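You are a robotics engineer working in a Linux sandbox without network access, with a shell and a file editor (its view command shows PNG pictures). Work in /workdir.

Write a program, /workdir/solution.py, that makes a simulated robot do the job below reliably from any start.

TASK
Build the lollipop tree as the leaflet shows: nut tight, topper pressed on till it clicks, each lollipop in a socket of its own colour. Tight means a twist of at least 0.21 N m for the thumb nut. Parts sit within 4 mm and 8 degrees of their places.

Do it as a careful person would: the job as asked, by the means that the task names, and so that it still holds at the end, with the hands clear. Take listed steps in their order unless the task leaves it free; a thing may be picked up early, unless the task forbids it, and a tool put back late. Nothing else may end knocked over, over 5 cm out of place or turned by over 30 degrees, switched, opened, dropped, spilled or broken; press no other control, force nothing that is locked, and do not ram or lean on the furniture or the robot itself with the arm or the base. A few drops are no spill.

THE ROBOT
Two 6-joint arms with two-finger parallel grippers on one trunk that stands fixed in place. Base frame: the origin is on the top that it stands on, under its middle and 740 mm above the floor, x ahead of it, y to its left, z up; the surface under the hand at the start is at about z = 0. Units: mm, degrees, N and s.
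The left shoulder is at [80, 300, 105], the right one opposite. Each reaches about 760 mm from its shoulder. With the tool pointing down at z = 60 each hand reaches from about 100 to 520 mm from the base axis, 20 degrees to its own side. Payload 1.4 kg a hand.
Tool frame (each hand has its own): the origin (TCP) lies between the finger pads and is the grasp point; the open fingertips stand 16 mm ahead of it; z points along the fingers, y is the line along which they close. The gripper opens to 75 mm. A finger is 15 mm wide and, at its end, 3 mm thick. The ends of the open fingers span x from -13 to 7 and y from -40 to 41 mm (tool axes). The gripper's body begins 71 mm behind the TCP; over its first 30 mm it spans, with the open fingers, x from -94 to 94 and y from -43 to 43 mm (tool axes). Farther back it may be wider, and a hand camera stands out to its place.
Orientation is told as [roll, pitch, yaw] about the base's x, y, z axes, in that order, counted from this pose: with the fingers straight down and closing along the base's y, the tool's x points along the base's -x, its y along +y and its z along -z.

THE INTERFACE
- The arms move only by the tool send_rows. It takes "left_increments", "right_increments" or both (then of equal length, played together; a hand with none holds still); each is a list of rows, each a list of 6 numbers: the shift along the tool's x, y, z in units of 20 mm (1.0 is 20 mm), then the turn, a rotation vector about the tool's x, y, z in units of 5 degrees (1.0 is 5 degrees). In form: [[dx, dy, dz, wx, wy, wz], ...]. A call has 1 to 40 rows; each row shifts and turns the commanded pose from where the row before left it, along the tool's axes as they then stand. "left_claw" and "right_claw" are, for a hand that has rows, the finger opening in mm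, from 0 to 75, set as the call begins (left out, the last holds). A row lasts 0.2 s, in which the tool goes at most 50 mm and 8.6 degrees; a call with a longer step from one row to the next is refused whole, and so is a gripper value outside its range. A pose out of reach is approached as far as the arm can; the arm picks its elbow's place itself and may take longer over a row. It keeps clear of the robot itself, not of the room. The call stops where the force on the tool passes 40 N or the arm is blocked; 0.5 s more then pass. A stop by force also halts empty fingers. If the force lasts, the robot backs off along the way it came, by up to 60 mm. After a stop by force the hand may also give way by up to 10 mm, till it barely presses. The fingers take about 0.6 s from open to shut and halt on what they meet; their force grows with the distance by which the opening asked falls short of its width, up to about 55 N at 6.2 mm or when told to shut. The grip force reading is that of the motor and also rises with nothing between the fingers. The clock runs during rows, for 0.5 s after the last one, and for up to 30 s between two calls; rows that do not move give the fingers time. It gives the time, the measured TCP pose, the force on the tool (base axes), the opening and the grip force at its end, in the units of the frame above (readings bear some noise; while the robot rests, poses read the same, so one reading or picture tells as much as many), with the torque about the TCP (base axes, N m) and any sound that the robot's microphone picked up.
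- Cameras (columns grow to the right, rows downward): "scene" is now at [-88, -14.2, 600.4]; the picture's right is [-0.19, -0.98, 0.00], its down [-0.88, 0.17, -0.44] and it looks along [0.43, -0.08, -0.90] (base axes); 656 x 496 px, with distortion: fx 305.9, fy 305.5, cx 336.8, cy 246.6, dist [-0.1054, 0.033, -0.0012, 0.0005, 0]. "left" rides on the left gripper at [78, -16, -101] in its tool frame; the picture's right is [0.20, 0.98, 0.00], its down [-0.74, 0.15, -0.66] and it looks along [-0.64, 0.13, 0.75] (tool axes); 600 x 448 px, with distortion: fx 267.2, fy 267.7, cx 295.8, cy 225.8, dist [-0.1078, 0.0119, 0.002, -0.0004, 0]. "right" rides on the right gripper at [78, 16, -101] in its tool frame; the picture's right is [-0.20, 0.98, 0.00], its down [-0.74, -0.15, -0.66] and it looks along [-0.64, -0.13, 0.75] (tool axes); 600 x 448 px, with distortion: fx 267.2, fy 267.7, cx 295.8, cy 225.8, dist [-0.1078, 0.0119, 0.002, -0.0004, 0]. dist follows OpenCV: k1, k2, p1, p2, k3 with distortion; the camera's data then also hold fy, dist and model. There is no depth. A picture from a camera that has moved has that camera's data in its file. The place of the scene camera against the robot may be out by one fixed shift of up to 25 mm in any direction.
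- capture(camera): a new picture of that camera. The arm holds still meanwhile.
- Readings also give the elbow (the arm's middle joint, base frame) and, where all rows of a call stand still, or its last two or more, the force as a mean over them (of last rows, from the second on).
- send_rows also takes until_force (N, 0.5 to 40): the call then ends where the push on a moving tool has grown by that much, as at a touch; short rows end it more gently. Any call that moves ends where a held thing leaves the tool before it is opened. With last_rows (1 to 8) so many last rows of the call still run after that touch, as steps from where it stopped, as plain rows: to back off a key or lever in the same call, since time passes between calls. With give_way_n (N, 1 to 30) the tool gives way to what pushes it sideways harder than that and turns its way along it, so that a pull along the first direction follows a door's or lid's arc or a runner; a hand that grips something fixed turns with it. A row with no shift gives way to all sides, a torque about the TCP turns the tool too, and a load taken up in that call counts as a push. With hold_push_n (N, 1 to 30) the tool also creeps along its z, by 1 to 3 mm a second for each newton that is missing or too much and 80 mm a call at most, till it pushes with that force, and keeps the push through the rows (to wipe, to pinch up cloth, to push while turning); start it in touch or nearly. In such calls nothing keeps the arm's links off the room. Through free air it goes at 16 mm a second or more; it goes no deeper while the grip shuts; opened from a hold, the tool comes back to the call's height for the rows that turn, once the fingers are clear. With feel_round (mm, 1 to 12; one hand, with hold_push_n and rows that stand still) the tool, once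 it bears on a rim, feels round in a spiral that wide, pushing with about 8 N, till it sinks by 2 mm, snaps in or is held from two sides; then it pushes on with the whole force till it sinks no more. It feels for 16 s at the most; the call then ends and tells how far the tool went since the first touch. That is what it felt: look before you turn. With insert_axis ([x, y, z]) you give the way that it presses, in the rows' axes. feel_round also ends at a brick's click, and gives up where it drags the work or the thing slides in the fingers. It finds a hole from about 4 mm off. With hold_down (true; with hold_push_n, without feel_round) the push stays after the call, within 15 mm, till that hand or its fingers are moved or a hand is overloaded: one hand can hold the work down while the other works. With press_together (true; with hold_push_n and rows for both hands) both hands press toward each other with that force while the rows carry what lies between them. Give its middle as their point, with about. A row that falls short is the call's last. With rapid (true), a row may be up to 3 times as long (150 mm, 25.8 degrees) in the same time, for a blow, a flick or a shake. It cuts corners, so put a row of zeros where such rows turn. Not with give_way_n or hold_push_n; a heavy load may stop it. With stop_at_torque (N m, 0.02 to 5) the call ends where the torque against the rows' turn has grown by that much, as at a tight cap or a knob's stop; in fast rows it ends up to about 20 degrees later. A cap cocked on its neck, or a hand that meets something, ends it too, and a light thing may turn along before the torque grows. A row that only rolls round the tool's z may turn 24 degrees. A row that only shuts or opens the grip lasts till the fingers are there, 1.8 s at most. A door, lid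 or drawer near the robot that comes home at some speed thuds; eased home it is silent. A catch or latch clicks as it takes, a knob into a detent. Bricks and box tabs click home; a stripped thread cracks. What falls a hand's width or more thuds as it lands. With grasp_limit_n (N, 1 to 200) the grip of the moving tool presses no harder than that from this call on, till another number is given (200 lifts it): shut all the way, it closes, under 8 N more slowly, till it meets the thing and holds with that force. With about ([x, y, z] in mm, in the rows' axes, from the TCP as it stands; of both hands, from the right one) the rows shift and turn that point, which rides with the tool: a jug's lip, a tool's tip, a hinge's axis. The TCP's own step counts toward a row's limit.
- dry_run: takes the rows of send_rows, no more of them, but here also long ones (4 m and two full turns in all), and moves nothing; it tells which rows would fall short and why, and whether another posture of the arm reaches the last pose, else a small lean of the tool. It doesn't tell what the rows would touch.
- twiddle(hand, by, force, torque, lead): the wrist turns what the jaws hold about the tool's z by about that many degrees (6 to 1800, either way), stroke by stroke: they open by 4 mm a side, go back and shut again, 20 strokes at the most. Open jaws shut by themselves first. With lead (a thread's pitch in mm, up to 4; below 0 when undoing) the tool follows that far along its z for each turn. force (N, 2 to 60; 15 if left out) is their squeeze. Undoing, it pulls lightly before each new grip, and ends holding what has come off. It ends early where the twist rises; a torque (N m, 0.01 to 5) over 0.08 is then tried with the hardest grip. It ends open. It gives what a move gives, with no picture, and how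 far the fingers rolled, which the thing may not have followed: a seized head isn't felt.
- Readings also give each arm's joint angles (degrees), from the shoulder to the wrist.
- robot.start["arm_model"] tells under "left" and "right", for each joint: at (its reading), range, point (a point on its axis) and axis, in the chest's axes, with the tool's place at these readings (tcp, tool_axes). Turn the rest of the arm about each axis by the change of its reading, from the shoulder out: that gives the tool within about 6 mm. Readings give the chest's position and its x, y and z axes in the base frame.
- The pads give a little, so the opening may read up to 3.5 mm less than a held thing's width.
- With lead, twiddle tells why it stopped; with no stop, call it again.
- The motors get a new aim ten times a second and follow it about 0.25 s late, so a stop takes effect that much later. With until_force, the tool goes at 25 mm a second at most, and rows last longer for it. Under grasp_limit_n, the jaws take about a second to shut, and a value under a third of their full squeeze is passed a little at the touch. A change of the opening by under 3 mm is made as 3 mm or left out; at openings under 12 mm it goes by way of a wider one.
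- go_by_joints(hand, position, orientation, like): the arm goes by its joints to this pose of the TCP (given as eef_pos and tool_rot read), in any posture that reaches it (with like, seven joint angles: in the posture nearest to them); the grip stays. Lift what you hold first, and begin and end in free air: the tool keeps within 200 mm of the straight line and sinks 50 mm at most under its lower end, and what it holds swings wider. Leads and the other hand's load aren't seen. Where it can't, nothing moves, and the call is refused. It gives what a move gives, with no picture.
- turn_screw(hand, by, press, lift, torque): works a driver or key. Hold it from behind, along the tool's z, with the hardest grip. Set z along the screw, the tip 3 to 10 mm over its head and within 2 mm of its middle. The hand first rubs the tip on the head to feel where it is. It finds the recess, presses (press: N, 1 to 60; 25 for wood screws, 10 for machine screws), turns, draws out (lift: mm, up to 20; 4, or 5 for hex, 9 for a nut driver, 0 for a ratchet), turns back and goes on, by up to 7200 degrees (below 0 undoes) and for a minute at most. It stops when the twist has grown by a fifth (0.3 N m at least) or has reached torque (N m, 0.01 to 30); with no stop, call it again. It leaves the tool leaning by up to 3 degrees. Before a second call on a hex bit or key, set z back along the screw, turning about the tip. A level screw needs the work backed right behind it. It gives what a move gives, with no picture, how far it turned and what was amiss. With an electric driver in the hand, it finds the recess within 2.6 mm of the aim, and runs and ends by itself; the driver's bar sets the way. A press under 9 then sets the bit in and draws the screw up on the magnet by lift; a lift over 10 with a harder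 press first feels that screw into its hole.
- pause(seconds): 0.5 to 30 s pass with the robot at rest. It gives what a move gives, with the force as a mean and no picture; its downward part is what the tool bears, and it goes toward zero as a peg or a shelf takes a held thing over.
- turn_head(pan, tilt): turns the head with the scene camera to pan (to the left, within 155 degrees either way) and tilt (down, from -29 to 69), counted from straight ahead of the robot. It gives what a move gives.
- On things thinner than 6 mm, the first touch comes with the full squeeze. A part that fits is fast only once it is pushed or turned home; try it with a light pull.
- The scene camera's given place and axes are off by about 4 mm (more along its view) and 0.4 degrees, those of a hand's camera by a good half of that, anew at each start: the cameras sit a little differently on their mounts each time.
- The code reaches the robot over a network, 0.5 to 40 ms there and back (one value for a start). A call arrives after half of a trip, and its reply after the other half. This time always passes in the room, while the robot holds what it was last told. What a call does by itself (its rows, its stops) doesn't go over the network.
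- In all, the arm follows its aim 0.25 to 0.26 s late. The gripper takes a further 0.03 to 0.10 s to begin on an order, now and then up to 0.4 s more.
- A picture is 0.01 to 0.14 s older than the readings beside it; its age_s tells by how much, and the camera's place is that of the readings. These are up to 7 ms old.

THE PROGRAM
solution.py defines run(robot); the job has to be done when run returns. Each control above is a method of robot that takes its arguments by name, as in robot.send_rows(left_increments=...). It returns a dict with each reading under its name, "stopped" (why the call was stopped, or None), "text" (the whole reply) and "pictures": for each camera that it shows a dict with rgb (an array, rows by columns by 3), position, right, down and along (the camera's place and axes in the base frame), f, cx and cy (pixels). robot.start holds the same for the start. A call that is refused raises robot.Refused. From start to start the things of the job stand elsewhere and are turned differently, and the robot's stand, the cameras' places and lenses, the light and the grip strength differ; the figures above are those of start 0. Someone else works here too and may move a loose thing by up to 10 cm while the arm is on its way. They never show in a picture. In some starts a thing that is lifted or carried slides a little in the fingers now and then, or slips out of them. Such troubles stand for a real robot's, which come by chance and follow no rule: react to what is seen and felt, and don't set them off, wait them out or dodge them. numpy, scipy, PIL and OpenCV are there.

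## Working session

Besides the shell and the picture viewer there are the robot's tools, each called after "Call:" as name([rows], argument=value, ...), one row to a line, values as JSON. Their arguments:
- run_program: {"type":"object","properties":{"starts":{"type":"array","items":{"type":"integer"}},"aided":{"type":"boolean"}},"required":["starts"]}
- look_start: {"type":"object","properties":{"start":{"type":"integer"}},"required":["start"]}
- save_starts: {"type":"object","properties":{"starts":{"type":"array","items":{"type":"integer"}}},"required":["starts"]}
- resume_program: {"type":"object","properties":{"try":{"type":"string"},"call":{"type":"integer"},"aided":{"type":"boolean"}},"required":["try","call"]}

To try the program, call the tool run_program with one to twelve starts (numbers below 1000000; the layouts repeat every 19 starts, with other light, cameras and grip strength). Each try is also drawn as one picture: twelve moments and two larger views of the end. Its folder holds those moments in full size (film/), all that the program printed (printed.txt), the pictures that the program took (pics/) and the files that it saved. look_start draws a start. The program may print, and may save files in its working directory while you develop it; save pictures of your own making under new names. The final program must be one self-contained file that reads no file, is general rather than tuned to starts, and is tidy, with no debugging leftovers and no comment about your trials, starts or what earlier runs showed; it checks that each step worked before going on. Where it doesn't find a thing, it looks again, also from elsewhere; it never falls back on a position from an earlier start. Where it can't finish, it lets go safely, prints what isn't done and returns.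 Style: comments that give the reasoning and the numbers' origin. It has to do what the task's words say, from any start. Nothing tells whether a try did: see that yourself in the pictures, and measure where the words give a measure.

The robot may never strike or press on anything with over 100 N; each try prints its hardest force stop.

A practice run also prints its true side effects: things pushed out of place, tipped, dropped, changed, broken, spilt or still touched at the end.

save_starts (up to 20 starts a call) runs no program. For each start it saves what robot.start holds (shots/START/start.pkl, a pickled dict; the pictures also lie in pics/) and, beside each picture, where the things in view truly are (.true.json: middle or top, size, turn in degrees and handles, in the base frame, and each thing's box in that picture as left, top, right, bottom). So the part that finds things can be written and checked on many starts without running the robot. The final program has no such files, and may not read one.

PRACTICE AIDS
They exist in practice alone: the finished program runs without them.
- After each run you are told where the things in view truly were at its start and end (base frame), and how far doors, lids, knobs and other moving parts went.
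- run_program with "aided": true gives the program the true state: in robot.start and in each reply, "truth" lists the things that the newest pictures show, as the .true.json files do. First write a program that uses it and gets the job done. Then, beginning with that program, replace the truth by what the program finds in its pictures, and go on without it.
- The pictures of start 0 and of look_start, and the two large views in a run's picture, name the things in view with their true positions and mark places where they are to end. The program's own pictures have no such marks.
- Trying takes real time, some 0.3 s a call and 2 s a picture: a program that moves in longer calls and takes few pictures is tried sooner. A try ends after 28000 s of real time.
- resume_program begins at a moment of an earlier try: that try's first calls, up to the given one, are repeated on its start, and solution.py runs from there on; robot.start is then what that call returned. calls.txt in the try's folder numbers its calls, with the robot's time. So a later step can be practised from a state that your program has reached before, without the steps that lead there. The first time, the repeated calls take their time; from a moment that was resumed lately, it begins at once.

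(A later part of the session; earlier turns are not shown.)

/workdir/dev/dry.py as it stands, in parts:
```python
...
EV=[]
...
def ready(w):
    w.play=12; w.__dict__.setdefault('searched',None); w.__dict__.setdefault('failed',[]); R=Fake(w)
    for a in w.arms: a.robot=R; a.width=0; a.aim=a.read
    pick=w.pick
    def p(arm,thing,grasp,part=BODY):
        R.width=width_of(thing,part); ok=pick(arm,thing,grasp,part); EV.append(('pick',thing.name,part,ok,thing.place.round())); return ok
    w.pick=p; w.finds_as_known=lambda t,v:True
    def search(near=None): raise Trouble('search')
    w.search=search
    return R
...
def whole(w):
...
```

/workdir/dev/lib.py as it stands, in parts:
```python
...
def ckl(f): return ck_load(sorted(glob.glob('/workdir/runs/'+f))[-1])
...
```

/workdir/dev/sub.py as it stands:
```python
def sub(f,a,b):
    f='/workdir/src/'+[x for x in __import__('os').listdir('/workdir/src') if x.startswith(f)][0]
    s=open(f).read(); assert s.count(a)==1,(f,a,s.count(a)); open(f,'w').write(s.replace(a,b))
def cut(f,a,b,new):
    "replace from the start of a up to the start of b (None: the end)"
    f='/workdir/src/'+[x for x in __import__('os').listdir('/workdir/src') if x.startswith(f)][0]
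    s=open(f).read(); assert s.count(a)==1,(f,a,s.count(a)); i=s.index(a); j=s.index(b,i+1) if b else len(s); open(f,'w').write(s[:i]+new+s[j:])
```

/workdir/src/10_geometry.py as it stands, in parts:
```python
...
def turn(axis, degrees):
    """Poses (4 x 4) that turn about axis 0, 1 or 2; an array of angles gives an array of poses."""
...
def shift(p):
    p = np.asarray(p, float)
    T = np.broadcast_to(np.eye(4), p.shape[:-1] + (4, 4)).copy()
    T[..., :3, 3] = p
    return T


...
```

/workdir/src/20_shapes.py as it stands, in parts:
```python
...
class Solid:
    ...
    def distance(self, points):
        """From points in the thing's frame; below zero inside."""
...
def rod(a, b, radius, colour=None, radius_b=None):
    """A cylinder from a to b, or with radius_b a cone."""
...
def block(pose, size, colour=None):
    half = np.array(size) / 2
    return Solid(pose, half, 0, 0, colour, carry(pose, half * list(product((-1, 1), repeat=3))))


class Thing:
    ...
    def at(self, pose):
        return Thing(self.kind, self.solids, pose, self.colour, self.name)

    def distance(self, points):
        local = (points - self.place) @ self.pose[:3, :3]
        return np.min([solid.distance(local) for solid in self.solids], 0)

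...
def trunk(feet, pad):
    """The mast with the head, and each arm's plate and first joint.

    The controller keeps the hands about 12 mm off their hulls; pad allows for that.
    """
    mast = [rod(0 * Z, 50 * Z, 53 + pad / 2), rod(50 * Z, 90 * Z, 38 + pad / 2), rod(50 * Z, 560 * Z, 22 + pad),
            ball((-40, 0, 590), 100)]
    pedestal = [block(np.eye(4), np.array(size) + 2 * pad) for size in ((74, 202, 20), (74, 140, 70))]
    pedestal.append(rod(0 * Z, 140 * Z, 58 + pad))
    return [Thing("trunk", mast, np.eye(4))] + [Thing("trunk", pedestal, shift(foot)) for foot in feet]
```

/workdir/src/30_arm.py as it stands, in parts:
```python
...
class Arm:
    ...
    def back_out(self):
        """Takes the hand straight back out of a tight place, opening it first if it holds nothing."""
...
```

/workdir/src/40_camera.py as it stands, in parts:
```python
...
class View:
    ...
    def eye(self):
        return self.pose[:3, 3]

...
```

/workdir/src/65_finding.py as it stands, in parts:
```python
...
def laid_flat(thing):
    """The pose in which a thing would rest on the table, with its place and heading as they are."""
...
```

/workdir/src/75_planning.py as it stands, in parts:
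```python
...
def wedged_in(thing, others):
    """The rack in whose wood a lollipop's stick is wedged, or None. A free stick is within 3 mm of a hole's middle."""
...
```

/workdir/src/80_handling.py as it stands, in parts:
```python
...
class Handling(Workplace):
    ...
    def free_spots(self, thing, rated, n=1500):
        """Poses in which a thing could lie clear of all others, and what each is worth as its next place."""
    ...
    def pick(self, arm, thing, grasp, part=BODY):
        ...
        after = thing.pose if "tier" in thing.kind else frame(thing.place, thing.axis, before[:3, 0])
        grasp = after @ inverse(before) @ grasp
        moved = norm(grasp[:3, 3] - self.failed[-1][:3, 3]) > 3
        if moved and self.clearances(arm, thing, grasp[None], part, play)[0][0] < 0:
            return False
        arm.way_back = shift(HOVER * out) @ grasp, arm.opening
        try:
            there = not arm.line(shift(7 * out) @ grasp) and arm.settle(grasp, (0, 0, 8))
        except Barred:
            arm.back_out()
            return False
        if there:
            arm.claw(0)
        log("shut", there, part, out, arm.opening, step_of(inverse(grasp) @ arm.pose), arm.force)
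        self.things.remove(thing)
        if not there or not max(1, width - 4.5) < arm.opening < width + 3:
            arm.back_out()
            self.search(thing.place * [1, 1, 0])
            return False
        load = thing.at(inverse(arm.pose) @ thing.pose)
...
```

```bash
cd /workdir; grep -n "trunk\|self.room\|others" src/[3-9]*.py | cut -c1-170; cat src/60_fitting.py
```

```text
src/30_arm.py:98:        """The arm up to its wrist, as a thing that hides others."""
src/60_fitting.py:65:    The camera's own hand is in view.free, and the trunk's padded shape is too generous to tell by.
src/60_fitting.py:73:        if thing.name not in (view.owner.name, "trunk") and (a < high).all() and (b > low).all():
src/60_fitting.py:82:    def __init__(self, thing, view, reach, others):
src/60_fitting.py:92:            shown[shown] = ~hidden(beside[shown], view, [thing, *others])
src/60_fitting.py:139:    def __init__(self, thing, views, spread, reaches=(5, 2.5, 1.2), others=(), axes=np.eye(4)):
src/60_fitting.py:147:            edges = [Edges(thing.at(posed(x)), view, reach, others) for view in views]
src/65_finding.py:128:def borne(thing, others):
src/65_finding.py:132:    balls, bearers = load_balls(thing), [other for other in others if other.kind not in ("leaflet", "wall")]
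src/65_finding.py:140:def fits_by_halves(thing, views, others):
src/65_finding.py:146:    fits = [refit(thing.at(guess), views, others, (3.5, 1.5)) for guess in guesses]
src/65_finding.py:150:def fit_stalked(thing, views, others):
src/65_finding.py:155:    fit = Fit(alone, views, (6, 6, 1 if low else 12, 1, 1, 1), (6, 2), others)
src/65_finding.py:162:    found = fits_by_halves(thing.at(pointing(thing.place, DIRECTIONS[possible][scores.argmax()])), views, others)
src/65_finding.py:164:        axis = DIRECTIONS[band_scores(thing, views, others, DIRECTIONS).argmax()]
src/65_finding.py:165:        found += [fit_stalk(thing.at(pointing(thing.place, way * axis)), views[:4], others) for way in (-1, 1)]
src/65_finding.py:166:    return best_of([(sure - 0.4 * (not borne(thing.at(pose), others)), pose) for sure, pose in found])
src/65_finding.py:169:def fit_ring(thing, middle, views, others):
src/65_finding.py:176:            return refit(thing.at(laid_flat(posed(axis))), views, others, (8, 3, 1.2))
src/65_finding.py:177:        rough = Fit(posed(axis), views, (6, 6, 10, 20, 20, 20), (9, 5), others)
src/65_finding.py:178:        return refit(thing.at(rough.pose), views, others, (3, 1.2))
src/65_finding.py:181:        return belief(thing, fit) - 0.4 * (not borne(thing.at(fit.pose), others)), fit.pose
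src/65_finding.py:188:    sure, pose = judged(refit(thing.at(best.pose), views, others))
src/65_finding.py:192:def band_scores(thing, views, others, directions):
src/65_finding.py:198:        shown = view.sees(points) & ~hidden(points, view, others)
src/65_finding.py:205:def side_scores(thing, view, others, swings, width):
src/65_finding.py:215:    shown, sight = ~hidden(thing.place + thing.axis * along, view, others), unit(thing.place - view.eye)
src/65_finding.py:230:def fit_stalk(thing, views, others, grip=0 * Y):
src/65_finding.py:239:    fit = Fit(Thing("ball", thing.solids[:1], thing.pose), views, (loose, loose, loose, 1, 1, 1), (6, 2.5, 1.2), others)
src/65_finding.py:248:            scores, count = side_scores(thing, view, others, tried, width)
src/65_finding.py:251:        bands = band_scores(thing, views, others, directions)
src/65_finding.py:261:def refit(thing, views, others, reaches=(5, 2.5, 1.2)):
src/65_finding.py:264:        fit = Fit(thing, views, (4, 4, 2, 3, 3, 5), reaches, others)
src/65_finding.py:268:    return Fit(thing.at(laid_flat(thing)), views, RESTING, reaches, others)
src/65_finding.py:354:def has_room(thing, others):
src/65_finding.py:355:    """Whether a thing's middle lies outside the others. A rack has holes, and the trunk's shape is padded."""
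src/65_finding.py:356:    return all(other.distance(middle_of(thing)) > (-6 if other.kind == "trunk" else 3)
src/65_finding.py:357:               for other in others if other.kind != "rack")
src/65_finding.py:367:        others = known + [thing for _, thing in found]
src/65_finding.py:369:            point + 25 * unit(view.eye - point)[None], view, others)[0]], point)
src/65_finding.py:370:        if not near or accounted_for(colour, point, near, others):
src/65_finding.py:376:                guesses.append((*fit_stalked(thing.at(shift(point)), near, others), thing))
src/65_finding.py:378:                    sure, pose = fit_stalked(thing.at(shift(point)), near[:1], others)
src/65_finding.py:381:                guesses.append((*fit_ring(thing, point, near, others), thing))
src/65_finding.py:383:                   if sure > 0.45 and has_room(thing.at(pose), others)]
src/70_workplace.py:29:        self.room, self.things = [], []  # what can't move; what lies loose
src/70_workplace.py:33:        return [thing for thing in self.room + self.things + self.tree if thing not in without]
src/70_workplace.py:39:        """The arms and their loads, as things that hide others."""
src/70_workplace.py:85:        self.room = trunk([arm.foot for arm in self.arms], 12) + [Thing("wall", [wall], self.table) for wall in walls]
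src/70_workplace.py:87:        found = find_large(leaflet(), views, self.room, self.on_table(GRID) & behind)
src/75_planning.py:60:def wedged_in(thing, others):
src/75_planning.py:62:    for other in others if thing.kind == "lollipop" and thing.axis[2] < -0.5 else ():
src/80_handling.py:22:        others, balls = self.known([thing]), load_balls(thing)
src/80_handling.py:23:        space, obstacles = Space(arm, others + rest_of(thing, part), width_of(thing, part) + play), Obstacles(others)
src/80_handling.py:71:        """Poses in which a thing could lie clear of all others, and what each is worth as its next place."""
src/80_handling.py:92:        from_trunk = np.min([norm(poses[:, :3, 3] - t.place) for t in self.room if t.kind == "trunk"], 0)
src/80_handling.py:93:        return poses, worth - np.maximum(0, 200 - from_trunk) / 5 - norm(poses[:, :3, 3] - thing.place) / 100
src/80_handling.py:196:        held, others = arm.held, self.things + self.tree
src/80_handling.py:198:            sure, pose = fit_stalk(held, views, others + [arm.as_seen()], arm.pose[:3, 1])
src/80_handling.py:202:            fit = Fit(held, views, (2, 1, 2, 2, 4, 3), (4, 2, 1), others, arm.pose)
src/80_handling.py:232:        usual = self.room, self.play
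src/80_handling.py:233:        tight = trunk([arm.foot for arm in self.arms], 2) + [t for t in self.room if t.kind != "trunk"], 7
src/80_handling.py:234:        for self.room, self.play in usual, tight:
src/80_handling.py:239:                self.room, self.play = usual
src/80_handling.py:307:        self.room.append(crown)
src/80_handling.py:311:        self.room.remove(crown)
src/85_building.py:90:        others = [thing for thing in self.tree if thing is not tier] + self.hands()
src/85_building.py:92:            whole = Fit(tier, [view], (2, 2, 1, 0.3, 0.3, 1), (4, 2), others)
src/85_building.py:93:            close = Fit(mark.at(whole.pose), [view], (1, 1, 1, 0.1, 0.1, 0.1), (2, 1), others + [tier])
src/85_building.py:108:        others = [other for other in self.tree if other.name != goal.thing.name or norm(other.place - thing.place) > 10]
src/85_building.py:109:        fit = Fit(thing, views, (3, 3, 3, 1, 1, 3), (5, 2.5, 1.2), others + self.hands())
src/85_building.py:344:        """The goals of a tier's lollipops, in an order in which none is walled in by the others."""
src/85_building.py:350:        while goals:  # the one that is easiest to reach with all the others in place comes last
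src/90_job.py:110:        """A tier's lollipops; gives the goals that are left. One that fails doesn't hold up the others."""


# ----------------------------------------------------------------------------------------------
# Laying a thing's shape over pictures
# ----------------------------------------------------------------------------------------------

# Each colour as a stretch in the plane of log(red / green) and log(green / blue), from its look in
# glare to its look in shade, and half the stretch's width. Lights and cameras shift it by 0.06.
COLOURS = {"red": ((0.65, 0.02), (1.6, 0.3), 0.24), "orange": ((0.68, 0.7), (0.72, 1.6), 0.2),
           "yellow": ((0.15, 0.85), (0.2, 1.9), 0.2), "brass": ((0.26, 0.9), (0.42, 1.7), 0.24),
           "green": ((-0.45, 0.55), (-0.8, 1.05), 0.24), "purple": ((0.25, -0.35), (0.6, -0.9), 0.2),
           "pink": ((0.5, -0.24), (0.85, -0.26), 0.18), "wood": ((0.16, 0.18), (0.34, 0.42), 0.12),
           "white": ((0.0, 0.0), (0.06, 0.1), 0.17), "pine": ((0.26, 0.42), (0.45, 0.65), 0.13)}


def tint(rgb):
    logs = np.log(rgb.astype(np.float32) + 6)  # the 6 keeps the grain of dark pixels from counting as colour
    return logs[..., 0] - logs[..., 1], logs[..., 1] - logs[..., 2]


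def likeness(tints, colour):
    """From 0 to 1, how well tints match a colour."""
    (a, b), (far_a, far_b), width = COLOURS[colour]
    a, b, da, db = tints[0] - a, tints[1] - b, far_a - a, far_b - b
    along = np.clip((a * da + b * db) / (da * da + db * db), 0, 1)
    return np.clip(2 - 1.5 * np.hypot(a - along * da, b - along * db) / width, 0, 1)


def contrast(inside, outside, colour):
    """From 0 to 1, how much two colours look like the two sides of the edge of a thing of this colour."""
    if colour == "steel":  # it has any look but that of the red base behind it
        return contrast(outside, inside, "red")
    own = likeness(tint(inside), colour)
    if colour in ("white", "pine"):  # pale things differ from the table more in brightness than in tint
        channel = 2 if colour == "white" else 1
        return own * np.clip(np.log((inside[..., channel] + 6) / (outside[..., channel] + 6)) / 0.3, 0, 1)
    return np.clip(own - likeness(tint(outside), colour), 0, 1)


def outline(solid, eye, spacing):
    """Points on a solid's outline as seen from the eye, with outward directions; in the thing's frame."""
    middle = solid.pose[:3, 3]
    ahead, distance = unit(middle - eye), norm(middle - eye)
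    across = np.array(square_to(ahead))
    if solid.corners is None:
        n = max(12, int(2 * np.pi * solid.skin / spacing))
        out, lean = ring(1, 0, n)[:, :2] @ across, solid.skin / distance
        return middle + solid.skin * (out * np.sqrt(1 - lean**2) - ahead * lean), out
    rays = solid.corners - eye
    flat = rays @ across.T / np.maximum(rays @ ahead, 1)[:, None] * distance
    hull = cv2.convexHull(flat.astype(np.float32), returnPoints=False)[:, 0]
    hull = np.r_[hull, hull[0]]
    length = np.r_[0, np.cumsum(norm(np.diff(flat[hull], axis=0)))]
    n = int(np.clip(length[-1] / spacing, 12, 70))
    where = np.interp((np.arange(n) + 0.5) / n * length[-1], length, np.arange(len(hull)))
    a, b = solid.corners[hull[where.astype(int)]], solid.corners[hull[where.astype(int) + 1]]
    points = a + (b - a) * (where % 1)[:, None]
    out = unit(np.cross(b - a, points - eye))
    return points, out * np.sign(np.sum(out * (points - middle), 1))[:, None]


def hidden(points, view, things):
    """For each point, whether one of the things stands between it and the camera.

    The camera's own hand is in view.free, and the trunk's padded shape is too generous to tell by.
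    """
    rays = view.eye - points
    steps = np.r_[1.5:20:2.5, 20:70:5, 70:norm(rays).max():9]
    way = points[:, None] + unit(rays)[:, None] * np.minimum(steps, norm(rays)[:, None])[..., None]
    low, high, covered = way.min((0, 1)), way.max((0, 1)), np.zeros(len(points), bool)
    for thing in [*things, *view.links]:
        a, b = thing.bounds()
        if thing.name not in (view.owner.name, "trunk") and (a < high).all() and (b > low).all():
            near = np.nonzero(((way > a) & (way < b)).all(-1))
            covered[near[0][thing.distance(way[near]) < -0.2]] = True
    return covered


class Edges:
    """A thing's outline in one view, and where the picture shows an edge near each point of it."""

    def __init__(self, thing, view, reach, others):
        self.view, eye = view, carry(inverse(thing.pose), [view.eye])[0]
        scale = view.scale(thing.place)
        spacing = max(1.5, 2.5 / scale)  # mm; points nearer than 2.5 px would tell the same
        pieces = [(k, *outline(solid, eye, spacing)) for k, solid in enumerate(thing.solids) if solid.colour]
        solid = np.concatenate([np.full(len(points), k) for k, points, _ in pieces])
        points, out = (np.concatenate([piece[k] for piece in pieces]) for k in (1, 2))
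        placed, beside = carry(thing.pose, points), carry(thing.pose, points + 0.5 * out)
        shown = view.sees(placed)
        if shown.any():
            shown[shown] = ~hidden(beside[shown], view, [thing, *others])
        self.solid, self.points = solid[shown], points[shown]
        pixels = view.pixels(placed[shown])
        tangent = unit(view.pixels(placed + np.cross(beside - placed, unit(placed - view.eye)))[shown] - pixels)
        self.normal = tangent[:, ::-1] * [1, -1]
        self.normal *= np.sign(np.sum(self.normal * (view.pixels(beside[shown]) - pixels), 1))[:, None]
        self.pixels, self.strength = pixels, np.zeros(len(pixels))
        if len(pixels):
            self.search(thing, max(1.5, reach * scale), scale)

    def search(self, thing, reach, scale):
        """Colours are read every half pixel across the outline, and compared 2 px to either side."""
        n = int(np.ceil(2 * reach))
        offsets = np.arange(-n - 4, n + 5) / 2
        across = self.pixels[:, None] + self.normal[:, None] * offsets[:, None]
        rgb, free = sample(self.view.rgb, across).astype(np.float32), sample(self.view.free, across, False)
        inside, outside, score = rgb[:, :-8].copy(), rgb[:, 8:], np.zeros((len(rgb), 2 * n + 1))
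        for k in np.unique(self.solid):
            solid, mine = thing.solids[k], self.solid == k
            if solid.corners is not None and solid.radius and solid.radius * scale < 2.5:
                inside[mine] = rgb[mine, 2:-6]  # a thin rod is narrower than that
            score[mine] = contrast(inside[mine], outside[mine], solid.colour)
        # The edge lies where the colour changes fastest from the inner one to the outer one.
        slope = np.sum((rgb[:, 3:-5] - rgb[:, 5:-3]) * unit(inside - outside), -1)
        score *= free[:, :-8] * free[:, 8:]
        best = (score * np.sqrt(np.maximum(slope, 0)) / (1 + (offsets[4:-4] / reach) ** 2 / 2)).argmax(1)
        rows = np.arange(len(rgb))
        way = unit(inside[rows, best] - outside[rows, best])
        near = best[:, None] + np.arange(1, 8)
        drop = np.maximum(-np.diff(np.sum(rgb[rows[:, None], near] * way[:, None], -1)), 0) ** 2 + 1e-6
        found = np.sum(drop * (offsets[near[:, :-1]] + 0.25), 1) / drop.sum(1)
        self.pixels = self.pixels + self.normal * found[:, None]
        self.strength = score[rows, best] * np.clip(slope[rows, best] / 6, 0, 1)

    def misses(self, pose):
        return np.sum((self.view.pixels(carry(pose, self.points)) - self.pixels) * self.normal, 1)


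class Fit:
    """The pose at which a thing's outline best meets the edges in some views.

    spread tells how far the present pose may be out: mm along and degrees about the given axes,
    through the thing's origin. share is, for each solid, the part of its visible outline that was
    found, and count the number of outline points that it rests on; quality is that part for the whole.
    The edges are sought within each of the reaches (mm) in turn.
    """

    def __init__(self, thing, views, spread, reaches=(5, 2.5, 1.2), others=(), axes=np.eye(4)):
        about = shift(thing.place) @ frame(np.zeros(3), axes[:3, 2], axes[:3, 0])
        rest, spread, x = inverse(about) @ thing.pose, np.array(spread, float), np.zeros(6)

        def posed(x):
            return about @ pose_of(x * spread) @ rest

        for reach in reaches:
            edges = [Edges(thing.at(posed(x)), view, reach, others) for view in views]

            def misses(x):
                pose = posed(x)
                return joined(e.misses(pose) for e in edges)

            strength = joined(e.strength for e in edges)
            # Neighbouring points share their errors, so a view counts as 25 of them at the most.
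            weight = joined(e.strength * min(1, 5 / np.sqrt(e.strength.sum() + 1)) for e in edges)
            wide = joined(np.full(len(e.points), reach * e.view.scale(thing.place)) for e in edges)
            for narrowing in (0.6, 0.35, 0.2):  # edges of other things fade out as the tolerance shrinks
                tolerance = np.maximum(0.5, wide * narrowing)
                trust = weight / tolerance / np.sqrt(1 + (misses(x) / tolerance) ** 2)
                x = improved(lambda x: np.r_[trust * misses(x), x], x)
        self.pose = posed(x)
        solid = joined(e.solid for e in edges).astype(int)
        self.count = np.bincount(solid, minlength=len(thing.solids))
        met = (strength > 0.3) & (np.abs(misses(x)) < np.maximum(1.0, 0.6 * wide))
        self.share = np.bincount(solid, met, len(thing.solids)) / np.maximum(self.count, 1)
        self.quality = met.sum() / max(len(met), 1)
```

```bash
cd /workdir; cat src/85_building.py
```

```text
# ----------------------------------------------------------------------------------------------
# Looking at the tree
# ----------------------------------------------------------------------------------------------

class Watching(Handling):
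    """The workplace, with the means to measure the tree and what is held over it."""

    @property
    def tiers(self):
        return [thing for thing in self.tree if "tier" in thing.kind]

    def move_tree(self, motion):
        for thing in self.tree:
            thing.pose = motion @ thing.pose

    def measure_post(self):
        """Finds the post's place and turn from straight above, where its chamfer shows grey on red."""
        thing = self.tree[0]
        views = self.look_at(thing.place + CHAMFER * Z, 2, (120, 160), (82, 90))
        if not views:
            raise Trouble("no arm can look down the post")
        yaws, scores = np.arange(0, 180, 3.0), 0
        # Eight spots on the two chamfers, and eight beside the post's long sides.
        spots = [(a * x, b * y, CHAMFER + 1)
                 for x, y in ((6.5, 0), (6.5, 3), (0, 7), (3, 7)) for a, b in product((-1, 1), repeat=2)]
        for view in views:
            red = likeness(tint(view.colours(carry(shift(thing.place) @ turn(2, yaws), spots))), "red")
            scores = scores + red[:, 8:].sum(1) - red[:, :8].sum(1)
        rough = shift(thing.place) @ turn(2, yaws[ndimage.gaussian_filter1d(scores, 3, mode="wrap").argmax()])
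        chamfer = Thing("chamfer", thing.solids[3:], rough)
        fits = [Fit(chamfer, [view], (2, 2, 0.1, 0.1, 0.1, 10), (2.5, 1.2, 0.8)) for view in views]
        steps = [step_of(inverse(rough) @ fit.pose) for fit in fits if fit.quality > 0.5]
        if not steps:
            raise Trouble("the post's turn can't be made out")
        self.move_tree(rough @ pose_of(np.median(steps, 0) * [1, 1, 0, 0, 0, 1]) @ inverse(thing.pose))
        log("post", thing.place, bearing(thing.pose[:3, 0]), np.array(steps)[:, 5])

    def measure_tree(self):
        """Finds anew how the tree stands: its base is loose, and the tiers have some play on the post."""
        guide = (self.tiers or self.tree)[0]
        views = self.look_at(guide.place + 45 * Z, 2, (180, 250), (40, 70))
        fit = refit(guide, views, self.known([guide]))
        found = guide.at(fit.pose)
        if belief(guide, fit) < 0.4:
            self.park()
            views.append(self.head.look(bearing(guide.place)))
            found = find_large(guide, views, self.known(self.tree), norm((GRID - guide.place)[..., :2]) < 130)
        if not found:
            raise Trouble("the tree isn't in sight")
        log("tree", belief(guide, fit), step_of(inverse(guide.pose) @ found.pose))
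        self.move_tree(laid_flat(found) @ inverse(laid_flat(guide)))
        for thing in self.tiers:
            fit = Fit(thing, views, (2, 2, 1, 0.5, 0.5, 3), (4, 2, 1.2), self.known([thing]))
            log("tier", belief(thing, fit), step_of(inverse(thing.pose) @ fit.pose))
            if belief(thing, fit) > 0.3:
                thing.pose = fit.pose
        if not self.tiers:
            self.measure_post()

    def watch(self, arm, goal):
        """Puts the free hand's camera where it sees the held stalk from the side; gives that arm, or None."""
        other, end = arm.partner, end_of(arm.held)
        seated = arm.as_thing(arm.joints(goal.seat @ inverse(arm.load.pose)))
        q, eyes = self.viewpoints(other, [arm.held.place, end - 40 * goal.out], (130, 280), (5, 70), [seated, arm.held])
        blocking = Obstacles(self.things + self.tree + [arm.as_seen()])
        worths = {-6: 0.4, 12: 0.4, 32: 0.2}  # by the height over its end: the mouth, and two points of the stalk
        shown = sum(~blocking.hide(eyes, end + goal.out * up) * worth for up, worth in worths.items())
        # The holding hand's own camera can't tell how the stalk swings about the line of the grip.
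        scores = shown * np.abs(unit(eyes - end) @ arm.pose[:3, 1]) * np.sqrt(150 / norm(eyes - end))
        for k in np.argsort(-scores)[:3]:
            try:
                if scores[k] > 0.15:
                    self.travel(other, q[k])
                    log("watch", len(q), scores[k], eyes[k] - end)
                    return other
            except Trouble:
                continue
        log("watch", len(q), "none")
        return None

    def views_of(self, goal, arms):
        """New views by these arms (None: the head), each shifted till the goal's mark is where it shows it.

        What is measured in them is then free of the cameras' own errors, which reach a millimetre or two.
        """
        views = [snap(arm) if arm else self.head.look(bearing(goal.parent.place)) for arm in arms]
        tier, mark, beliefs = goal.parent, Thing("mark", [goal.mark], goal.parent.pose), []
        others = [thing for thing in self.tree if thing is not tier] + self.hands()
        for view in views:
            whole = Fit(tier, [view], (2, 2, 1, 0.3, 0.3, 1), (4, 2), others)
            close = Fit(mark.at(whole.pose), [view], (1, 1, 1, 0.1, 0.1, 0.1), (2, 1), others + [tier])
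            off, ray = middle_of(mark.at(close.pose)) - middle_of(mark), unit(middle_of(mark) - view.eye)
            beliefs.append(max(belief(tier, whole), belief(mark, close) - 0.3))
            log(" view", belief(tier, whole), close.quality, off - ray * (off @ ray))
            if beliefs[-1] > 0.25:
                view.pose = shift(ray * (off @ ray) - off) @ view.pose
        if max(beliefs) < 0.25:
            raise Trouble("the tree isn't where it was")
        return views

    def sits(self, goal, views):
        """Whether the views show a part in its seat; None if they don't show the seat."""
        thing = goal.thing.at(goal.seat)
        if thing.kind in STALKED:  # its ball can't stay there unless the stalk is home
            thing = Thing("ball", thing.solids[:1], thing.pose)
        others = [other for other in self.tree if other.name != goal.thing.name or norm(other.place - thing.place) > 10]
        fit = Fit(thing, views, (3, 3, 3, 1, 1, 3), (5, 2.5, 1.2), others + self.hands())
        log("sits", goal.thing.name, fit.count.sum(), belief(thing, fit), step_of(inverse(goal.seat) @ fit.pose))
        if fit.count.sum() < 20:
            return None
        return bool(belief(thing, fit) > 0.3 and -7 < goal.height_of(thing.at(fit.pose)) < 4)


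# ----------------------------------------------------------------------------------------------
# Building the tree
# ----------------------------------------------------------------------------------------------

TIGHT = 0.36  # N m beyond the free nut's drag: well over the 0.21 asked, and half of what turns the base


class Builder(Watching):
    """The leaflet's steps."""

    def bring(self, arm, goal):
        """Holds the part over its place, turned about its axis as suits the hold; gives the slide."""
        turns = turn(2, np.arange(0, 360, 180 if "tier" in goal.thing.kind else 5))
        space = Space(arm, self.known(), width_of(goal.thing) + 10)
        scores, slides = (a[0] for a in goal.rate(space, arm.load.pose[None], turns))
        if scores.max() < 0:
            raise Trouble(f"the {goal.thing.name} sits badly in the fingers")
        if goal.mark:  # the hand's camera should see the stalk and its place
            eyes = (goal.at(goal.start) @ turns @ inverse(arm.load.pose) @ arm.last_view.mount)[:, :3, 3]
            end = end_of(arm.load.at(goal.at(goal.start)))
            scores = scores + sum(2.5 * ~Obstacles(self.tree).hide(eyes, end + up * goal.out) for up in (0, 25))
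        # Good turns to either side leave room to twist; chance makes a second try differ from the first.
        best = (scores + 0.1 * ndimage.gaussian_filter1d(np.maximum(scores, 0), 4, mode="wrap")
                + RNG.uniform(0, 0.5, len(turns))).argmax()
        goal.pose = goal.pose @ turns[best]
        log("bring", goal.thing.name, arm.name, scores[best], slides[best], angle(arm.load.axis, Z))
        self.reach(arm, goal.at(goal.start + 8) @ inverse(arm.load.pose))
        return slides[best]

    def line_up(self, arm, goal):
        """Puts the held part's end just over its place; tells whether the hold, as now known, allows that."""
        space = Space(arm, self.known(), width_of(goal.thing) + 6)
        if goal.rate(space, arm.load.pose[None], TURNS[:1])[0].max() < 0:
            return False
        arm.settle(goal.at(goal.start) @ inverse(arm.load.pose), end_of(arm.load), 0.4)
        arm.way_back = goal.at(goal.start + 8) @ inverse(arm.load.pose), width_of(goal.thing) + 10
        return True

    def lower(self, arm, goal, height, twist):
        """Lowers the held part to this height over its seat, and tells whether it got there.

        Where it catches, the arm's softness leaves it bearing with a few newtons. It is then twisted
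        and circled: turning takes away the friction that keeps it from centring.
        """
        phase = np.linspace(0, 360, 17)
        for radius in (0, 1.5, 3, 4.5):
            aside = shift(radius * heading(phase) * np.minimum(1, np.minimum(phase, 360 - phase) / 60)[:, None])
            poses = goal.at(height) @ aside @ turn(2, twist * np.sin(np.radians(phase))) @ inverse(arm.load.pose)
            if arm.follow(poses) if radius else arm.line(poses[0], 5):
                return False
            log("lower", height, radius, step_of(inverse(goal.at(height)) @ arm.held.pose), arm.force)
            if goal.height_of(arm.held) < height + 3.5:
                return True
        return False

    def leave(self, arm, goal):
        """Lets the part go in its seat and lifts the hand off it."""
        arm.load = None
        self.tree.append(goal.thing.at(goal.seat))
        arm.back_out()

    def slip_on(self, goal):
        """Puts a sleeve, a tier or the nut onto the post."""
        arm = self.fetch(goal)
        twist = 6 if "tier" in goal.thing.kind else 20  # a tier has only the play of its hole on the post
        for _ in range(3):
            slide = self.bring(arm, goal)
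            views = [snap(arm), self.head.look(bearing(goal.parent.place))]
            self.measure_load(arm, views[:1])
            guide = (self.tiers or self.tree)[0]
            fit = refit(guide, views, self.known([guide]) + self.hands(), (4, 2))
            log("guide", fit.count.sum(), belief(guide, fit), (fit.pose - guide.pose)[:3, 3])
            if fit.count.sum() > 30 and (belief(guide, fit) < 0.2 or norm((fit.pose - guide.pose)[:2, 3]) > 5):
                raise Trouble("the tree isn't where it was")
            # It goes 9 mm past each edge that it can catch on: the stud's tip, then the post's chamfer.
            heights = sorted({max(slide, z - goal.seat[2, 3]) for z in (STUD_TOP - 9, CHAMFER - 9, 0)}, reverse=True)
            if self.line_up(arm, goal) and all(self.lower(arm, goal, height, twist) for height in heights):
                self.leave(arm, goal)
                return [snap(arm)]
            arm.back_out()
        raise Trouble(f"the {goal.thing.name} doesn't go onto the post")

    def plant(self, goal):
        """Puts a lollipop into its socket, or the topper onto the stud."""
        arm = self.fetch(goal)
        self.measure_load(arm, [snap(arm)])
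        for _ in range(3):
            self.bring(arm, goal)
            watchers = arm, self.watch(arm, goal)

            def miss():
                """How far the stalk is off its place's middle, at the height of its end or of the mouth."""
                if self.measure_load(arm, self.views_of(goal, watchers)) < 0.3:
                    return np.inf
                off = norm(carry(inverse(goal.seat), [end_of(arm.held)])[0, :2])
                log(" off", carry(inverse(goal.seat), [end_of(arm.held)])[0, :2], goal.height_of(arm.held))
                dump(self, "over", arm, goal, watchers)
                return off

            ready = miss() < 30 and self.line_up(arm, goal)
            for _ in range(2):
                if not ready or miss() < 0.8:
                    break
                ready = self.line_up(arm, goal)
            stages = [(goal.start - 12, 0), (-1, 0)] if goal.thing.kind == "lollipop" else [(0, 15)]
            down = ready and all(self.lower(arm, goal, *stage) for stage in stages)
            if down and miss() < 4 and goal.height_of(arm.held) < 7:  # a stick beside its socket would be 8 mm off
                self.leave(arm, goal)
                return self.views_of(goal, watchers)
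            arm.back_out()
        raise Trouble(f"the {goal.thing.name} doesn't go into its place")

    def screw_plan(self, goal):
        """The arm, the nut's pose in its hand, and the first and last turn of the longest clear stroke."""
        plans, held = [], np.array([hold(goal.thing, 180 - tilt) for tilt in TILTS])
        ways = goal.at([0, 8, goal.start]) @ (TURNS @ inverse(held)[:, None])[:, :, None]
        for arm in self.arms:
            gaps = Space(arm, self.known([self.tree[-1]]), width_of(goal.thing) + 10).way_gap(ways)
            q = arm.joints(ways[:, :, 0])
            for k, first in product(range(len(held)), range(len(TURNS))):
                n = 0
                while n < 17 and gaps[k, first - n] > 4 and np.abs(q[k, first - n] - q[k, first]).max() <= 15 * n:
                    n += 1
                plans.append((n, arm, held[k], 10.0 * first, 10.0 * (first - n + 1)))
        n, *plan = max(plans, key=lambda plan: plan[0])
        log("screw", n, plan[0].name, angle(plan[1][:3, 2], Z))
        if n < 4:
            raise Trouble("no hand has room to turn the nut")
        return plan

    def tighten(self, arm, grip, first, last, drag):
        """One stroke in small steps, with the twist read at rest after each; tells whether the nut is tight.

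        The twist grows by 0.025 N m a degree once the nut bears. Where it stays high without growing,
        the base or the fingers are slipping, and more turning would gain nothing.
        """
        a, twist, high = first, 0, 0
        while a > last and twist < TIGHT and high < 5:
            a = max(last, a - (12 if twist < 0.1 and a < first else 4))
            arm.follow([grip(a)] * 3)
            twist = arm.torque[2] - drag
            high = high + 1 if twist > 0.26 else 0
            log("  twist", a, twist, arm.opening)
        return twist >= TIGHT or high == 5

    def screw(self, goal):
        """Runs the nut down its thread, stroke by stroke, and tightens it."""
        thing = self.tree[-1]
        arm, held, first, last = self.screw_plan(goal)
        opening, drags = width_of(thing) + 10, [0.05]

        def grip(a):
            return goal.at(goal.height_of(thing)) @ turn(2, a) @ inverse(held)

        arm.claw(opening)
        self.reach(arm, goal.at(goal.start) @ turn(2, first) @ inverse(held))
        arm.line(grip(first))
        for _ in range(int(3 * 360 * (THREAD_TOP - goal.seat[2, 3]) / PITCH / (first - last))):  # thrice what it takes
            arm.settle(grip(first), held[:3, 3], 0.8)
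            fit = Fit(thing, [snap(arm)], (1, 1, 2, 0.2, 0.2, 1), (3, 2, 1))
            if fit.quality > 0.4:
                thing.pose = goal.at(goal.height_of(thing.at(fit.pose)))
            arm.claw(0)
            log("stroke", fit.quality, goal.height_of(thing), arm.opening, np.median(drags))
            if abs(arm.opening - width_of(thing)) > 4:
                raise Trouble("the fingers missed the nut")
            tight = False
            if goal.height_of(thing) > 2.5:
                arm.follow([grip(a) for a in np.linspace(first, last, int((first - last) / 7) + 2)] + [grip(last)] * 2)
                drags.append(arm.torque[2])
            else:
                tight = self.tighten(arm, grip, first, last, np.median(drags))
            arm.line(arm.pose)
            arm.claw(opening)
            here = first - (first + 20 - bearing((inverse(goal.seat) @ arm.pose @ held)[:3, 0])) % 360 + 20
            arm.follow([grip(a) for a in np.linspace(here, first, int(abs(first - here) / 7) + 2)])
            if tight:
                arm.back_out()
                thing.pose = goal.seat
                return
            thing.pose = goal.at(max(0, goal.height_of(thing) - PITCH * (first - last) / 360))
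        raise Trouble("the nut doesn't come tight")

    def press_plan(self, thing):
        """The arm and the grasp on the topper's ball in which pressing it down bends the wrist least."""
        held = np.array([hold(thing, slant) for slant in range(-30, 51, 5)])
        grasps, plans = (thing.pose @ TURNS @ inverse(held)[:, None]).reshape(-1, 4, 4), []
        for arm in self.arms:
            space = Space(arm, self.known([thing]), width_of(thing) + self.play)
            gaps, q = space.way_gap(shift([-8 * Z, 0 * Z, 40 * Z]) @ grasps[:, None]), arm.joints(grasps)
            lead = arm.lead(q, -30 * Z, thing.place)
            costs = np.where((gaps > 4) & (spare(q + lead) > 0), norm(lead * LEVERS), np.inf)
            plans.append((costs.min(), arm, grasps[costs.argmin()]))
        cost, arm, grasp = min(plans, key=lambda plan: plan[0])
        if np.isinf(cost):
            raise Trouble("no hand can press on the topper")
        return arm, grasp

    def press_topper(self):
        """Takes the topper from above and presses it down, harder by steps, till it clicks."""
        thing = self.tree[-1]
        arm, grasp = self.press_plan(thing)
        middle = carry(inverse(grasp), [thing.place])[0]
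        arm.claw(width_of(thing) + self.play)
        self.reach(arm, shift(40 * Z) @ grasp)
        arm.line(grasp)
        arm.settle(grasp, middle)
        arm.claw(0)
        if abs(arm.opening - width_of(thing)) > 4:
            raise Trouble("the fingers missed the topper")
        rest, height, fast = arm.aim, arm.pose[2, 3], False
        for force in range(9, 37, 3):  # push fits take up to 30 N, and the robot stops at 40
            stopped = arm.press(rest, -force * Z, middle)
            log("press", force, stopped, arm.force, arm.pose[2, 3] - height, arm.reply.get("heard"))
            if stopped:
                raise Trouble("the arm gave up pressing the topper")
            if fast:  # this step more has seated it fully
                break
            fast = "heard" in arm.reply["text"]
        if not fast:  # it may have clicked before; if so, a light pull won't lift it
            arm.press(rest, 3 * Z, middle)
            fast = arm.pose[2, 3] < height + 2
        arm.press(rest, 0 * Z, middle)
        arm.back_out()
        if not fast:
            raise Trouble("the topper didn't click")

    def socket_goals(self, tier):
        """The goals of a tier's lollipops, in an order in which none is walled in by the others."""
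        goals, order = [], []
        for socket in tier.solids[2:]:
            thing = lollipop(socket.colour)
            pose = socket.pose @ shift(Z * (SOCKET_LENGTH / 2 - SOCKET_DEPTH + length_of(thing))) @ FLIP
            goals.append(Goal(thing, tier, pose, SOCKET_DEPTH + 4, mark=socket))
        while goals:  # the one that is easiest to reach with all the others in place comes last
            ease = [np.maximum(self.fitting_scores(goal, [g.thing.at(g.seat) for g in goals if g is not goal]), 0).sum()
                    for goal in goals]
            order.insert(0, goals.pop(np.argmax(ease)))
        return order
```

```bash
cd /workdir; cat >> /tmp/b6.py <<'E'
print()
def g2(S,top,pad,r,rt):
    M,R,own=S
    d1=(block(np.eye(4),np.array([74,202,2*top])+2*pad).distance(M)-R).min(1)
    d2=(rod(0*Z,(rt+pad)*Z,r+pad).distance(M)-R).min(1)
    return np.min([d1,d2,own],0),d1,d2
for top,pad,r,rt in (10,12,58,128),(56,12,58,128),(56,12,58,146),(56,12,62,146),(58,8,64,150),(58,10,62,148),(56,2,58,146),(58,0,64,150):
    g,d1,d2=g2(b,top,pad,r,rt); gf=g2(f,top,pad,r,rt)[0]
    print(top,pad,r,rt,'missed',(g>1.5).mean().round(2),(g>6).mean().round(2),'by box',((g>1.5)&(g==d1)).sum(),'rod',((g>1.5)&(g==d2)).sum(),'free refused',(gf<1.5).mean().round(2))
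E
python /tmp/b6.py | tail -9
```

```text
10 12 58 128 missed 0.66 0.6 by box 14 rod 53 free refused 0.22
56 12 58 128 missed 0.18 0.12 by box 2 rod 12 free refused 0.64
56 12 58 146 missed 0.12 0.07 by box 1 rod 9 free refused 0.71
56 12 62 146 missed 0.1 0.06 by box 1 rod 6 free refused 0.77
58 8 64 150 missed 0.12 0.06 by box 1 rod 8 free refused 0.61
58 10 62 148 missed 0.12 0.06 by box 1 rod 8 free refused 0.7
56 2 58 146 missed 0.58 0.3 by box 33 rod 27 free refused 0.19
58 0 64 150 missed 0.55 0.27 by box 35 rod 21 free refused 0.19
```

```bash
cd /workdir; cat > /tmp/e1.py <<'E'
exec(open('/workdir/dev/sub.py').read())
sub('20','''    The controller keeps the hands about 12 mm off their hulls; pad allows for that.
''','''    The controller keeps the hands up to 12 mm off their hulls; pad allows for that. As dry_run tells,
    a plate's hull is a box as high as the joint on it.
''')
sub('20','''    pedestal = [block(np.eye(4), np.array(size) + 2 * pad) for size in ((74, 202, 20), (74, 140, 70))]
    pedestal.append(rod(0 * Z, 140 * Z, 58 + pad))
''','''    pedestal = [block(np.eye(4), np.array((74, 202, 2 * 56)) + 2 * pad), rod(0 * Z, (146 + pad) * Z, 58 + pad)]
''')
sub('80','''        except Barred:
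            arm.back_out()
''','''        except Barred:
            self.failed += [grasp] * 3  # that is no matter of chance
            arm.back_out()
''')
E
python /tmp/e1.py; sed -i "s/w.__dict__.setdefault('failed',\[\]);/w.__dict__.setdefault('failed',[]); w.pries_left=0; w.room=trunk([a.foot for a in w.arms],12)+[t for t in w.room if t.kind!='trunk'];/" dev/dry.py; grep -n "pries_left" dev/dry.py | cut -c1-80
export OMP_NUM_THREADS=1 OPENBLAS_NUM_THREADS=1; (timeout 570 python dev/dry.py 1 2 3 4 5 6 7 8 9 > /tmp/d1.txt 2>&1 &) ; timeout 570 python dev/dry.py 10 11 12 13 14 15 16 17 18 > /tmp/d2.txt 2>&1; cat /tmp/d1.txt /tmp/d2.txt
```

```text
23:    w.play=12; w.__dict__.setdefault('searched',None); w.__dict__.setdefault(
layout 1 []
  cpu 40 clock 761
layout 2 []
  cpu 25 clock 715
layout 3 ['yellow lollipop']
   yellow lollipop FAIL search['fetch', 'search'] []  0
  cpu 33 clock 755
layout 4 []
  cpu 29 clock 756
layout 5 []
  cpu 26 clock 777
layout 6 []
  cpu 28 clock 833
layout 7 []
  cpu 61 clock 754
layout 8 []
layout 10 []
  cpu 26 clock 733
layout 11 []
  cpu 23 clock 689
layout 12 []
  cpu 19 clock 672
layout 13 []
  cpu 26 clock 719
layout 14 []
  cpu 35 clock 873
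layout 15 []
  cpu 27 clock 845
layout 16 []
  cpu 21 clock 735
layout 17 []
  cpu 26 clock 791
layout 18 []
  cpu 46 clock 757
```

```bash
cd /workdir; sleep 45; tail -5 /tmp/d1.txt; cat > /tmp/d3.py <<'E'
__name__='x'
exec(open('/workdir/dev/dry.py').read())
for f in '061_start39/ck_60_survey.pkl','061_start133/ck_*_survey.pkl','061_start51/ck_*_survey.pkl','061_start152/ck_*_survey.pkl':
    w=ckl(f); R=ready(w); EV.clear()
    if '133' in f or '152' in f:
        t=[t for t in w.things if wedged_in(t,w.things)][0]; t.pose=shift([300,0,0])@laid_flat(t.at(turn(1,90))); sp,wo=w.free_spots(t,None); t.pose=sp[wo.argmax()]
    whole(w); print(f,[(e[1][:8],e[2],e[3],e[4].tolist()[:2]) for e in EV if e[0]=='pick'],[e[1:] for e in EV if e[0]=='laid'])
E
python /tmp/d3.py
```

```text
layout 7 []
  cpu 61 clock 754
layout 8 []
  cpu 42 clock 806
layout 9 []
061_start39/ck_60_survey.pkl [('short sl', 0, True, [440.0, -17.0]), ('large ti', 0, True, [298.0, 39.0]), ('long sle', 0, True, [454.0, 37.0]), ('small ti', 0, True, [275.0, -365.0]), ('nut', 0, True, [119.0, -208.0]), ('nut', 0, True, [215.0, -71.0]), ('topper', 0, True, [540.0, -440.0]), ('topper', 0, True, [339.0, -413.0]), ('yellow l', 0, True, [177.0, 73.0]), ('red loll', 0, True, [416.0, -651.0]), ('yellow l', 0, True, [108.0, 152.0]), ('red loll', 0, True, [333.0, 293.0]), ('red loll', 0, True, [245.0, 343.0]), ('yellow l', 0, True, [419.0, -357.0]), ('yellow l', 0, True, [106.0, -420.0]), ('yellow l', 0, True, [188.0, -456.0]), ('red loll', 0, True, [415.0, -258.0]), ('red loll', 0, True, [436.0, -293.0]), ('orange l', 0, True, [165.0, -580.0]), ('purple l', 0, True, [453.0, 246.0]), ('green lo', 0, True, [259.0, -669.0]), ('green lo', 0, True, [441.0, 127.0]), ('green lo', 0, True, [451.0, 119.0]), ('orange l', 0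, True, [176.0, -269.0]), ('purple l', 0, True, [551.0, -531.0]), ('purple l', 0, True, [460.0, -317.0])] [(array([214.5 , -70.59,   0.  ]), 0.5), (array([ 339.3 , -413.25,   20.  ]), 0.5), (array([ 187.52, -456.14,   13.1 ]), 0.5), (array([ 436.48, -293.16,   13.1 ]), 0.5), (array([450.98, 118.61,  13.1 ]), 0.5), (array([ 460.41, -316.71,   13.1 ]), 0.5)]
061_start133/ck_*_survey.pkl [('short sl', 0, True, [486.0, 196.0]), ('large ti', 0, True, [325.0, 112.0]), ('long sle', 0, True, [318.0, 419.0]), ('small ti', 0, True, [317.0, -258.0]), ('nut', 0, True, [446.0, -232.0]), ('topper', 0, True, [541.0, -373.0]), ('topper', 0, True, [455.0, -502.0]), ('yellow l', 0, True, [446.0, -70.0]), ('yellow l', 0, True, [508.0, 253.0]), ('yellow l', 0, True, [292.0, -505.0]), ('red loll', 0, True, [187.0, -361.0]), ('red loll', 0, True, [279.0, -559.0]), ('red loll', 0, True, [169.0, -42.0]), ('red loll', 0, True, [216.0, 37.0]), ('yellow l', 0, True, [158.0, 119.0]), ('yellow l', 0, True, [215.0, 85.0]), ('red loll', 0, True, [141.0, 198.0]), ('red loll', 0, True, [232.0, 172.0]), ('orange l', 0, True, [72.0, -483.0]), ('orange l', 0, True, [74.0, -520.0]), ('purple l', 0, True, [428.0, -297.0]), ('purple l', 0, True, [88.0, 32.0]), ('green lo', 0, True, [113.0, -105.0]), ('orange l', 0, True, [413.0, -592.0]), ('orange l', 0, True, [156.0, -472.0]), ('green lo', 0, True, [411.0, 417.0]), ('green lo', 0, True, [352.0, 405.0])] [(array([ 454.55, -501.98,   20.  ]), 0.5), (array([215.85,  36.53,  13.1 ]), 0.5), (array([215.1 ,  84.73,  13.1 ]), 0.5), (array([231.77, 171.82,  13.1 ]), 0.5), (array([  73.87, -519.62,   13.1 ]), 0.5), (array([ 156.05, -471.59,   13.1 ]), 0.5), (array([351.87, 405.45,  13.1 ]), 0.5)]
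061_start51/ck_*_survey.pkl [('short sl', 0, True, [479.0, 391.0]), ('large ti', 0, True, [246.0, 328.0]), ('long sle', 0, True, [457.0, 44.0]), ('small ti', 0, True, [240.0, -66.0]), ('nut', 0, True, [437.0, 326.0]), ('topper', 0, True, [452.0, -21.0]), ('yellow l', 0, True, [337.0, 477.0]), ('red loll', 0, True, [329.0, 624.0]), ('yellow l', 0, True, [419.0, -152.0]), ('red loll', 0, True, [266.0, -364.0]), ('yellow l', 0, True, [197.0, 520.0]), ('red loll', 0, True, [452.0, -244.0]), ('red loll', 0, True, [467.0, 456.0]), ('red loll', 0, True, [434.0, 354.0]), ('yellow l', 0, True, [402.0, -294.0]), ('yellow l', 0, True, [393.0, -339.0]), ('purple l', 0, True, [222.0, -164.0]), ('orange l', 0, True, [126.0, 89.0]), ('orange l', 0, True, [150.0, 138.0]), ('green lo', 0, True, [362.0, -36.0]), ('green lo', 0, True, [289.0, -81.0]), ('green lo', 0, True, [469.0, 580.0]), ('green lo', 0, True, [260.0, 371.0]), ('purple l', 0, True, [187.0, 606.0]), ('purple l', 0, True, [210.0, 463.0]), ('orange l', 0, True, [616.0, -83.0]), ('orange l', 0, True, [428.0, -327.0])] [(array([433.74, 354.12,  13.1 ]), 0.5), (array([ 392.61, -338.57,   13.1 ]), 0.5), (array([150.36, 138.17,  13.1 ]), 0.5), (array([289.09, -80.83,  13.1 ]), 0.5), (array([259.58, 370.7 ,  13.1 ]), 0.5), (array([210.1 , 462.72,  13.1 ]), 0.5), (array([ 428.37, -327.39,   13.1 ]), 0.5)]
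061_start152/ck_*_survey.pkl [('short sl', 0, True, [475.0, 217.0]), ('large ti', 0, True, [318.0, 125.0]), ('long sle', 0, True, [295.0, 431.0]), ('small ti', 0, True, [329.0, -244.0]), ('nut', 0, True, [457.0, -211.0]), ('topper', 0, True, [559.0, -347.0]), ('topper', 0, True, [383.0, -262.0]), ('yellow l', 0, True, [449.0, -50.0]), ('yellow l', 0, True, [170.0, 95.0]), ('yellow l', 0, True, [317.0, -491.0]), ('red loll', 0, True, [204.0, -353.0]), ('red loll', 0, True, [306.0, -547.0]), ('red loll', 0, True, [131.0, 201.0]), ('red loll', 0, True, [171.0, 131.0]), ('red loll', 0, True, [170.0, -35.0]), ('red loll', 0, True, [216.0, 19.0]), ('yellow l', 0, True, [494.0, 275.0]), ('orange l', 0, True, [96.0, -481.0]), ('orange l', 0, True, [139.0, -487.0]), ('purple l', 0, True, [442.0, -277.0]), ('purple l', 0, True, [86.0, 33.0]), ('green lo', 0, True, [118.0, -101.0]), ('orange l', 0, True, [443.0, -573.0]), ('orange l', 0, True, [426.0, -506.0]), ('green lo', 0, True, [389.0, 434.0]), ('green lo', 0, True, [427.0, 393.0])] [(array([ 382.86, -262.13,   20.  ]), 0.5), (array([171.41, 130.56,  13.1 ]), 0.5), (array([216.49,  19.31,  13.1 ]), 0.5), (array([ 139.19, -486.52,   13.1 ]), 0.5), (array([ 425.94, -506.17,   13.1 ]), 0.5), (array([427.32, 392.87,  13.1 ]), 0.5)]
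```

Call:
save_starts(starts=[1901,1920,1939,1958,1977,1996,2015,2034,2053,2072,2091,2110,2129,2148,2167,2186])

```text
shots/1901: start.pkl, pics/000_scene.true.json, pics/000_right.true.json, pics/000_left.true.json
shots/1920: start.pkl, pics/000_scene.true.json, pics/000_right.true.json, pics/000_left.true.json
shots/1939: start.pkl, pics/000_scene.true.json, pics/000_right.true.json, pics/000_left.true.json
shots/1958: start.pkl, pics/000_scene.true.json, pics/000_right.true.json, pics/000_left.true.json
shots/1977: start.pkl, pics/000_scene.true.json, pics/000_right.true.json, pics/000_left.true.json
shots/1996: start.pkl, pics/000_scene.true.json, pics/000_right.true.json, pics/000_left.true.json
shots/2015: start.pkl, pics/000_scene.true.json, pics/000_right.true.json, pics/000_left.true.json
shots/2034: start.pkl, pics/000_scene.true.json, pics/000_right.true.json, pics/000_left.true.json
shots/2053: start.pkl, pics/000_scene.true.json, pics/000_right.true.json, pics/000_left.true.json
shots/2072: start.pkl, pics/000_scene.true.json, pics/000_right.true.json, pics/000_left.true.json
shots/2091: start.pkl, pics/000_scene.true.json, pics/000_right.true.json, pics/000_left.true.json
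shots/2110: start.pkl, pics/000_scene.true.json, pics/000_right.true.json, pics/000_left.true.json
shots/2129: start.pkl, pics/000_scene.true.json, pics/000_right.true.json, pics/000_left.true.json
shots/2148: start.pkl, pics/000_scene.true.json, pics/000_right.true.json, pics/000_left.true.json
shots/2167: start.pkl, pics/000_scene.true.json, pics/000_right.true.json, pics/000_left.true.json
shots/2186: start.pkl, pics/000_scene.true.json, pics/000_right.true.json, pics/000_left.true.json
```

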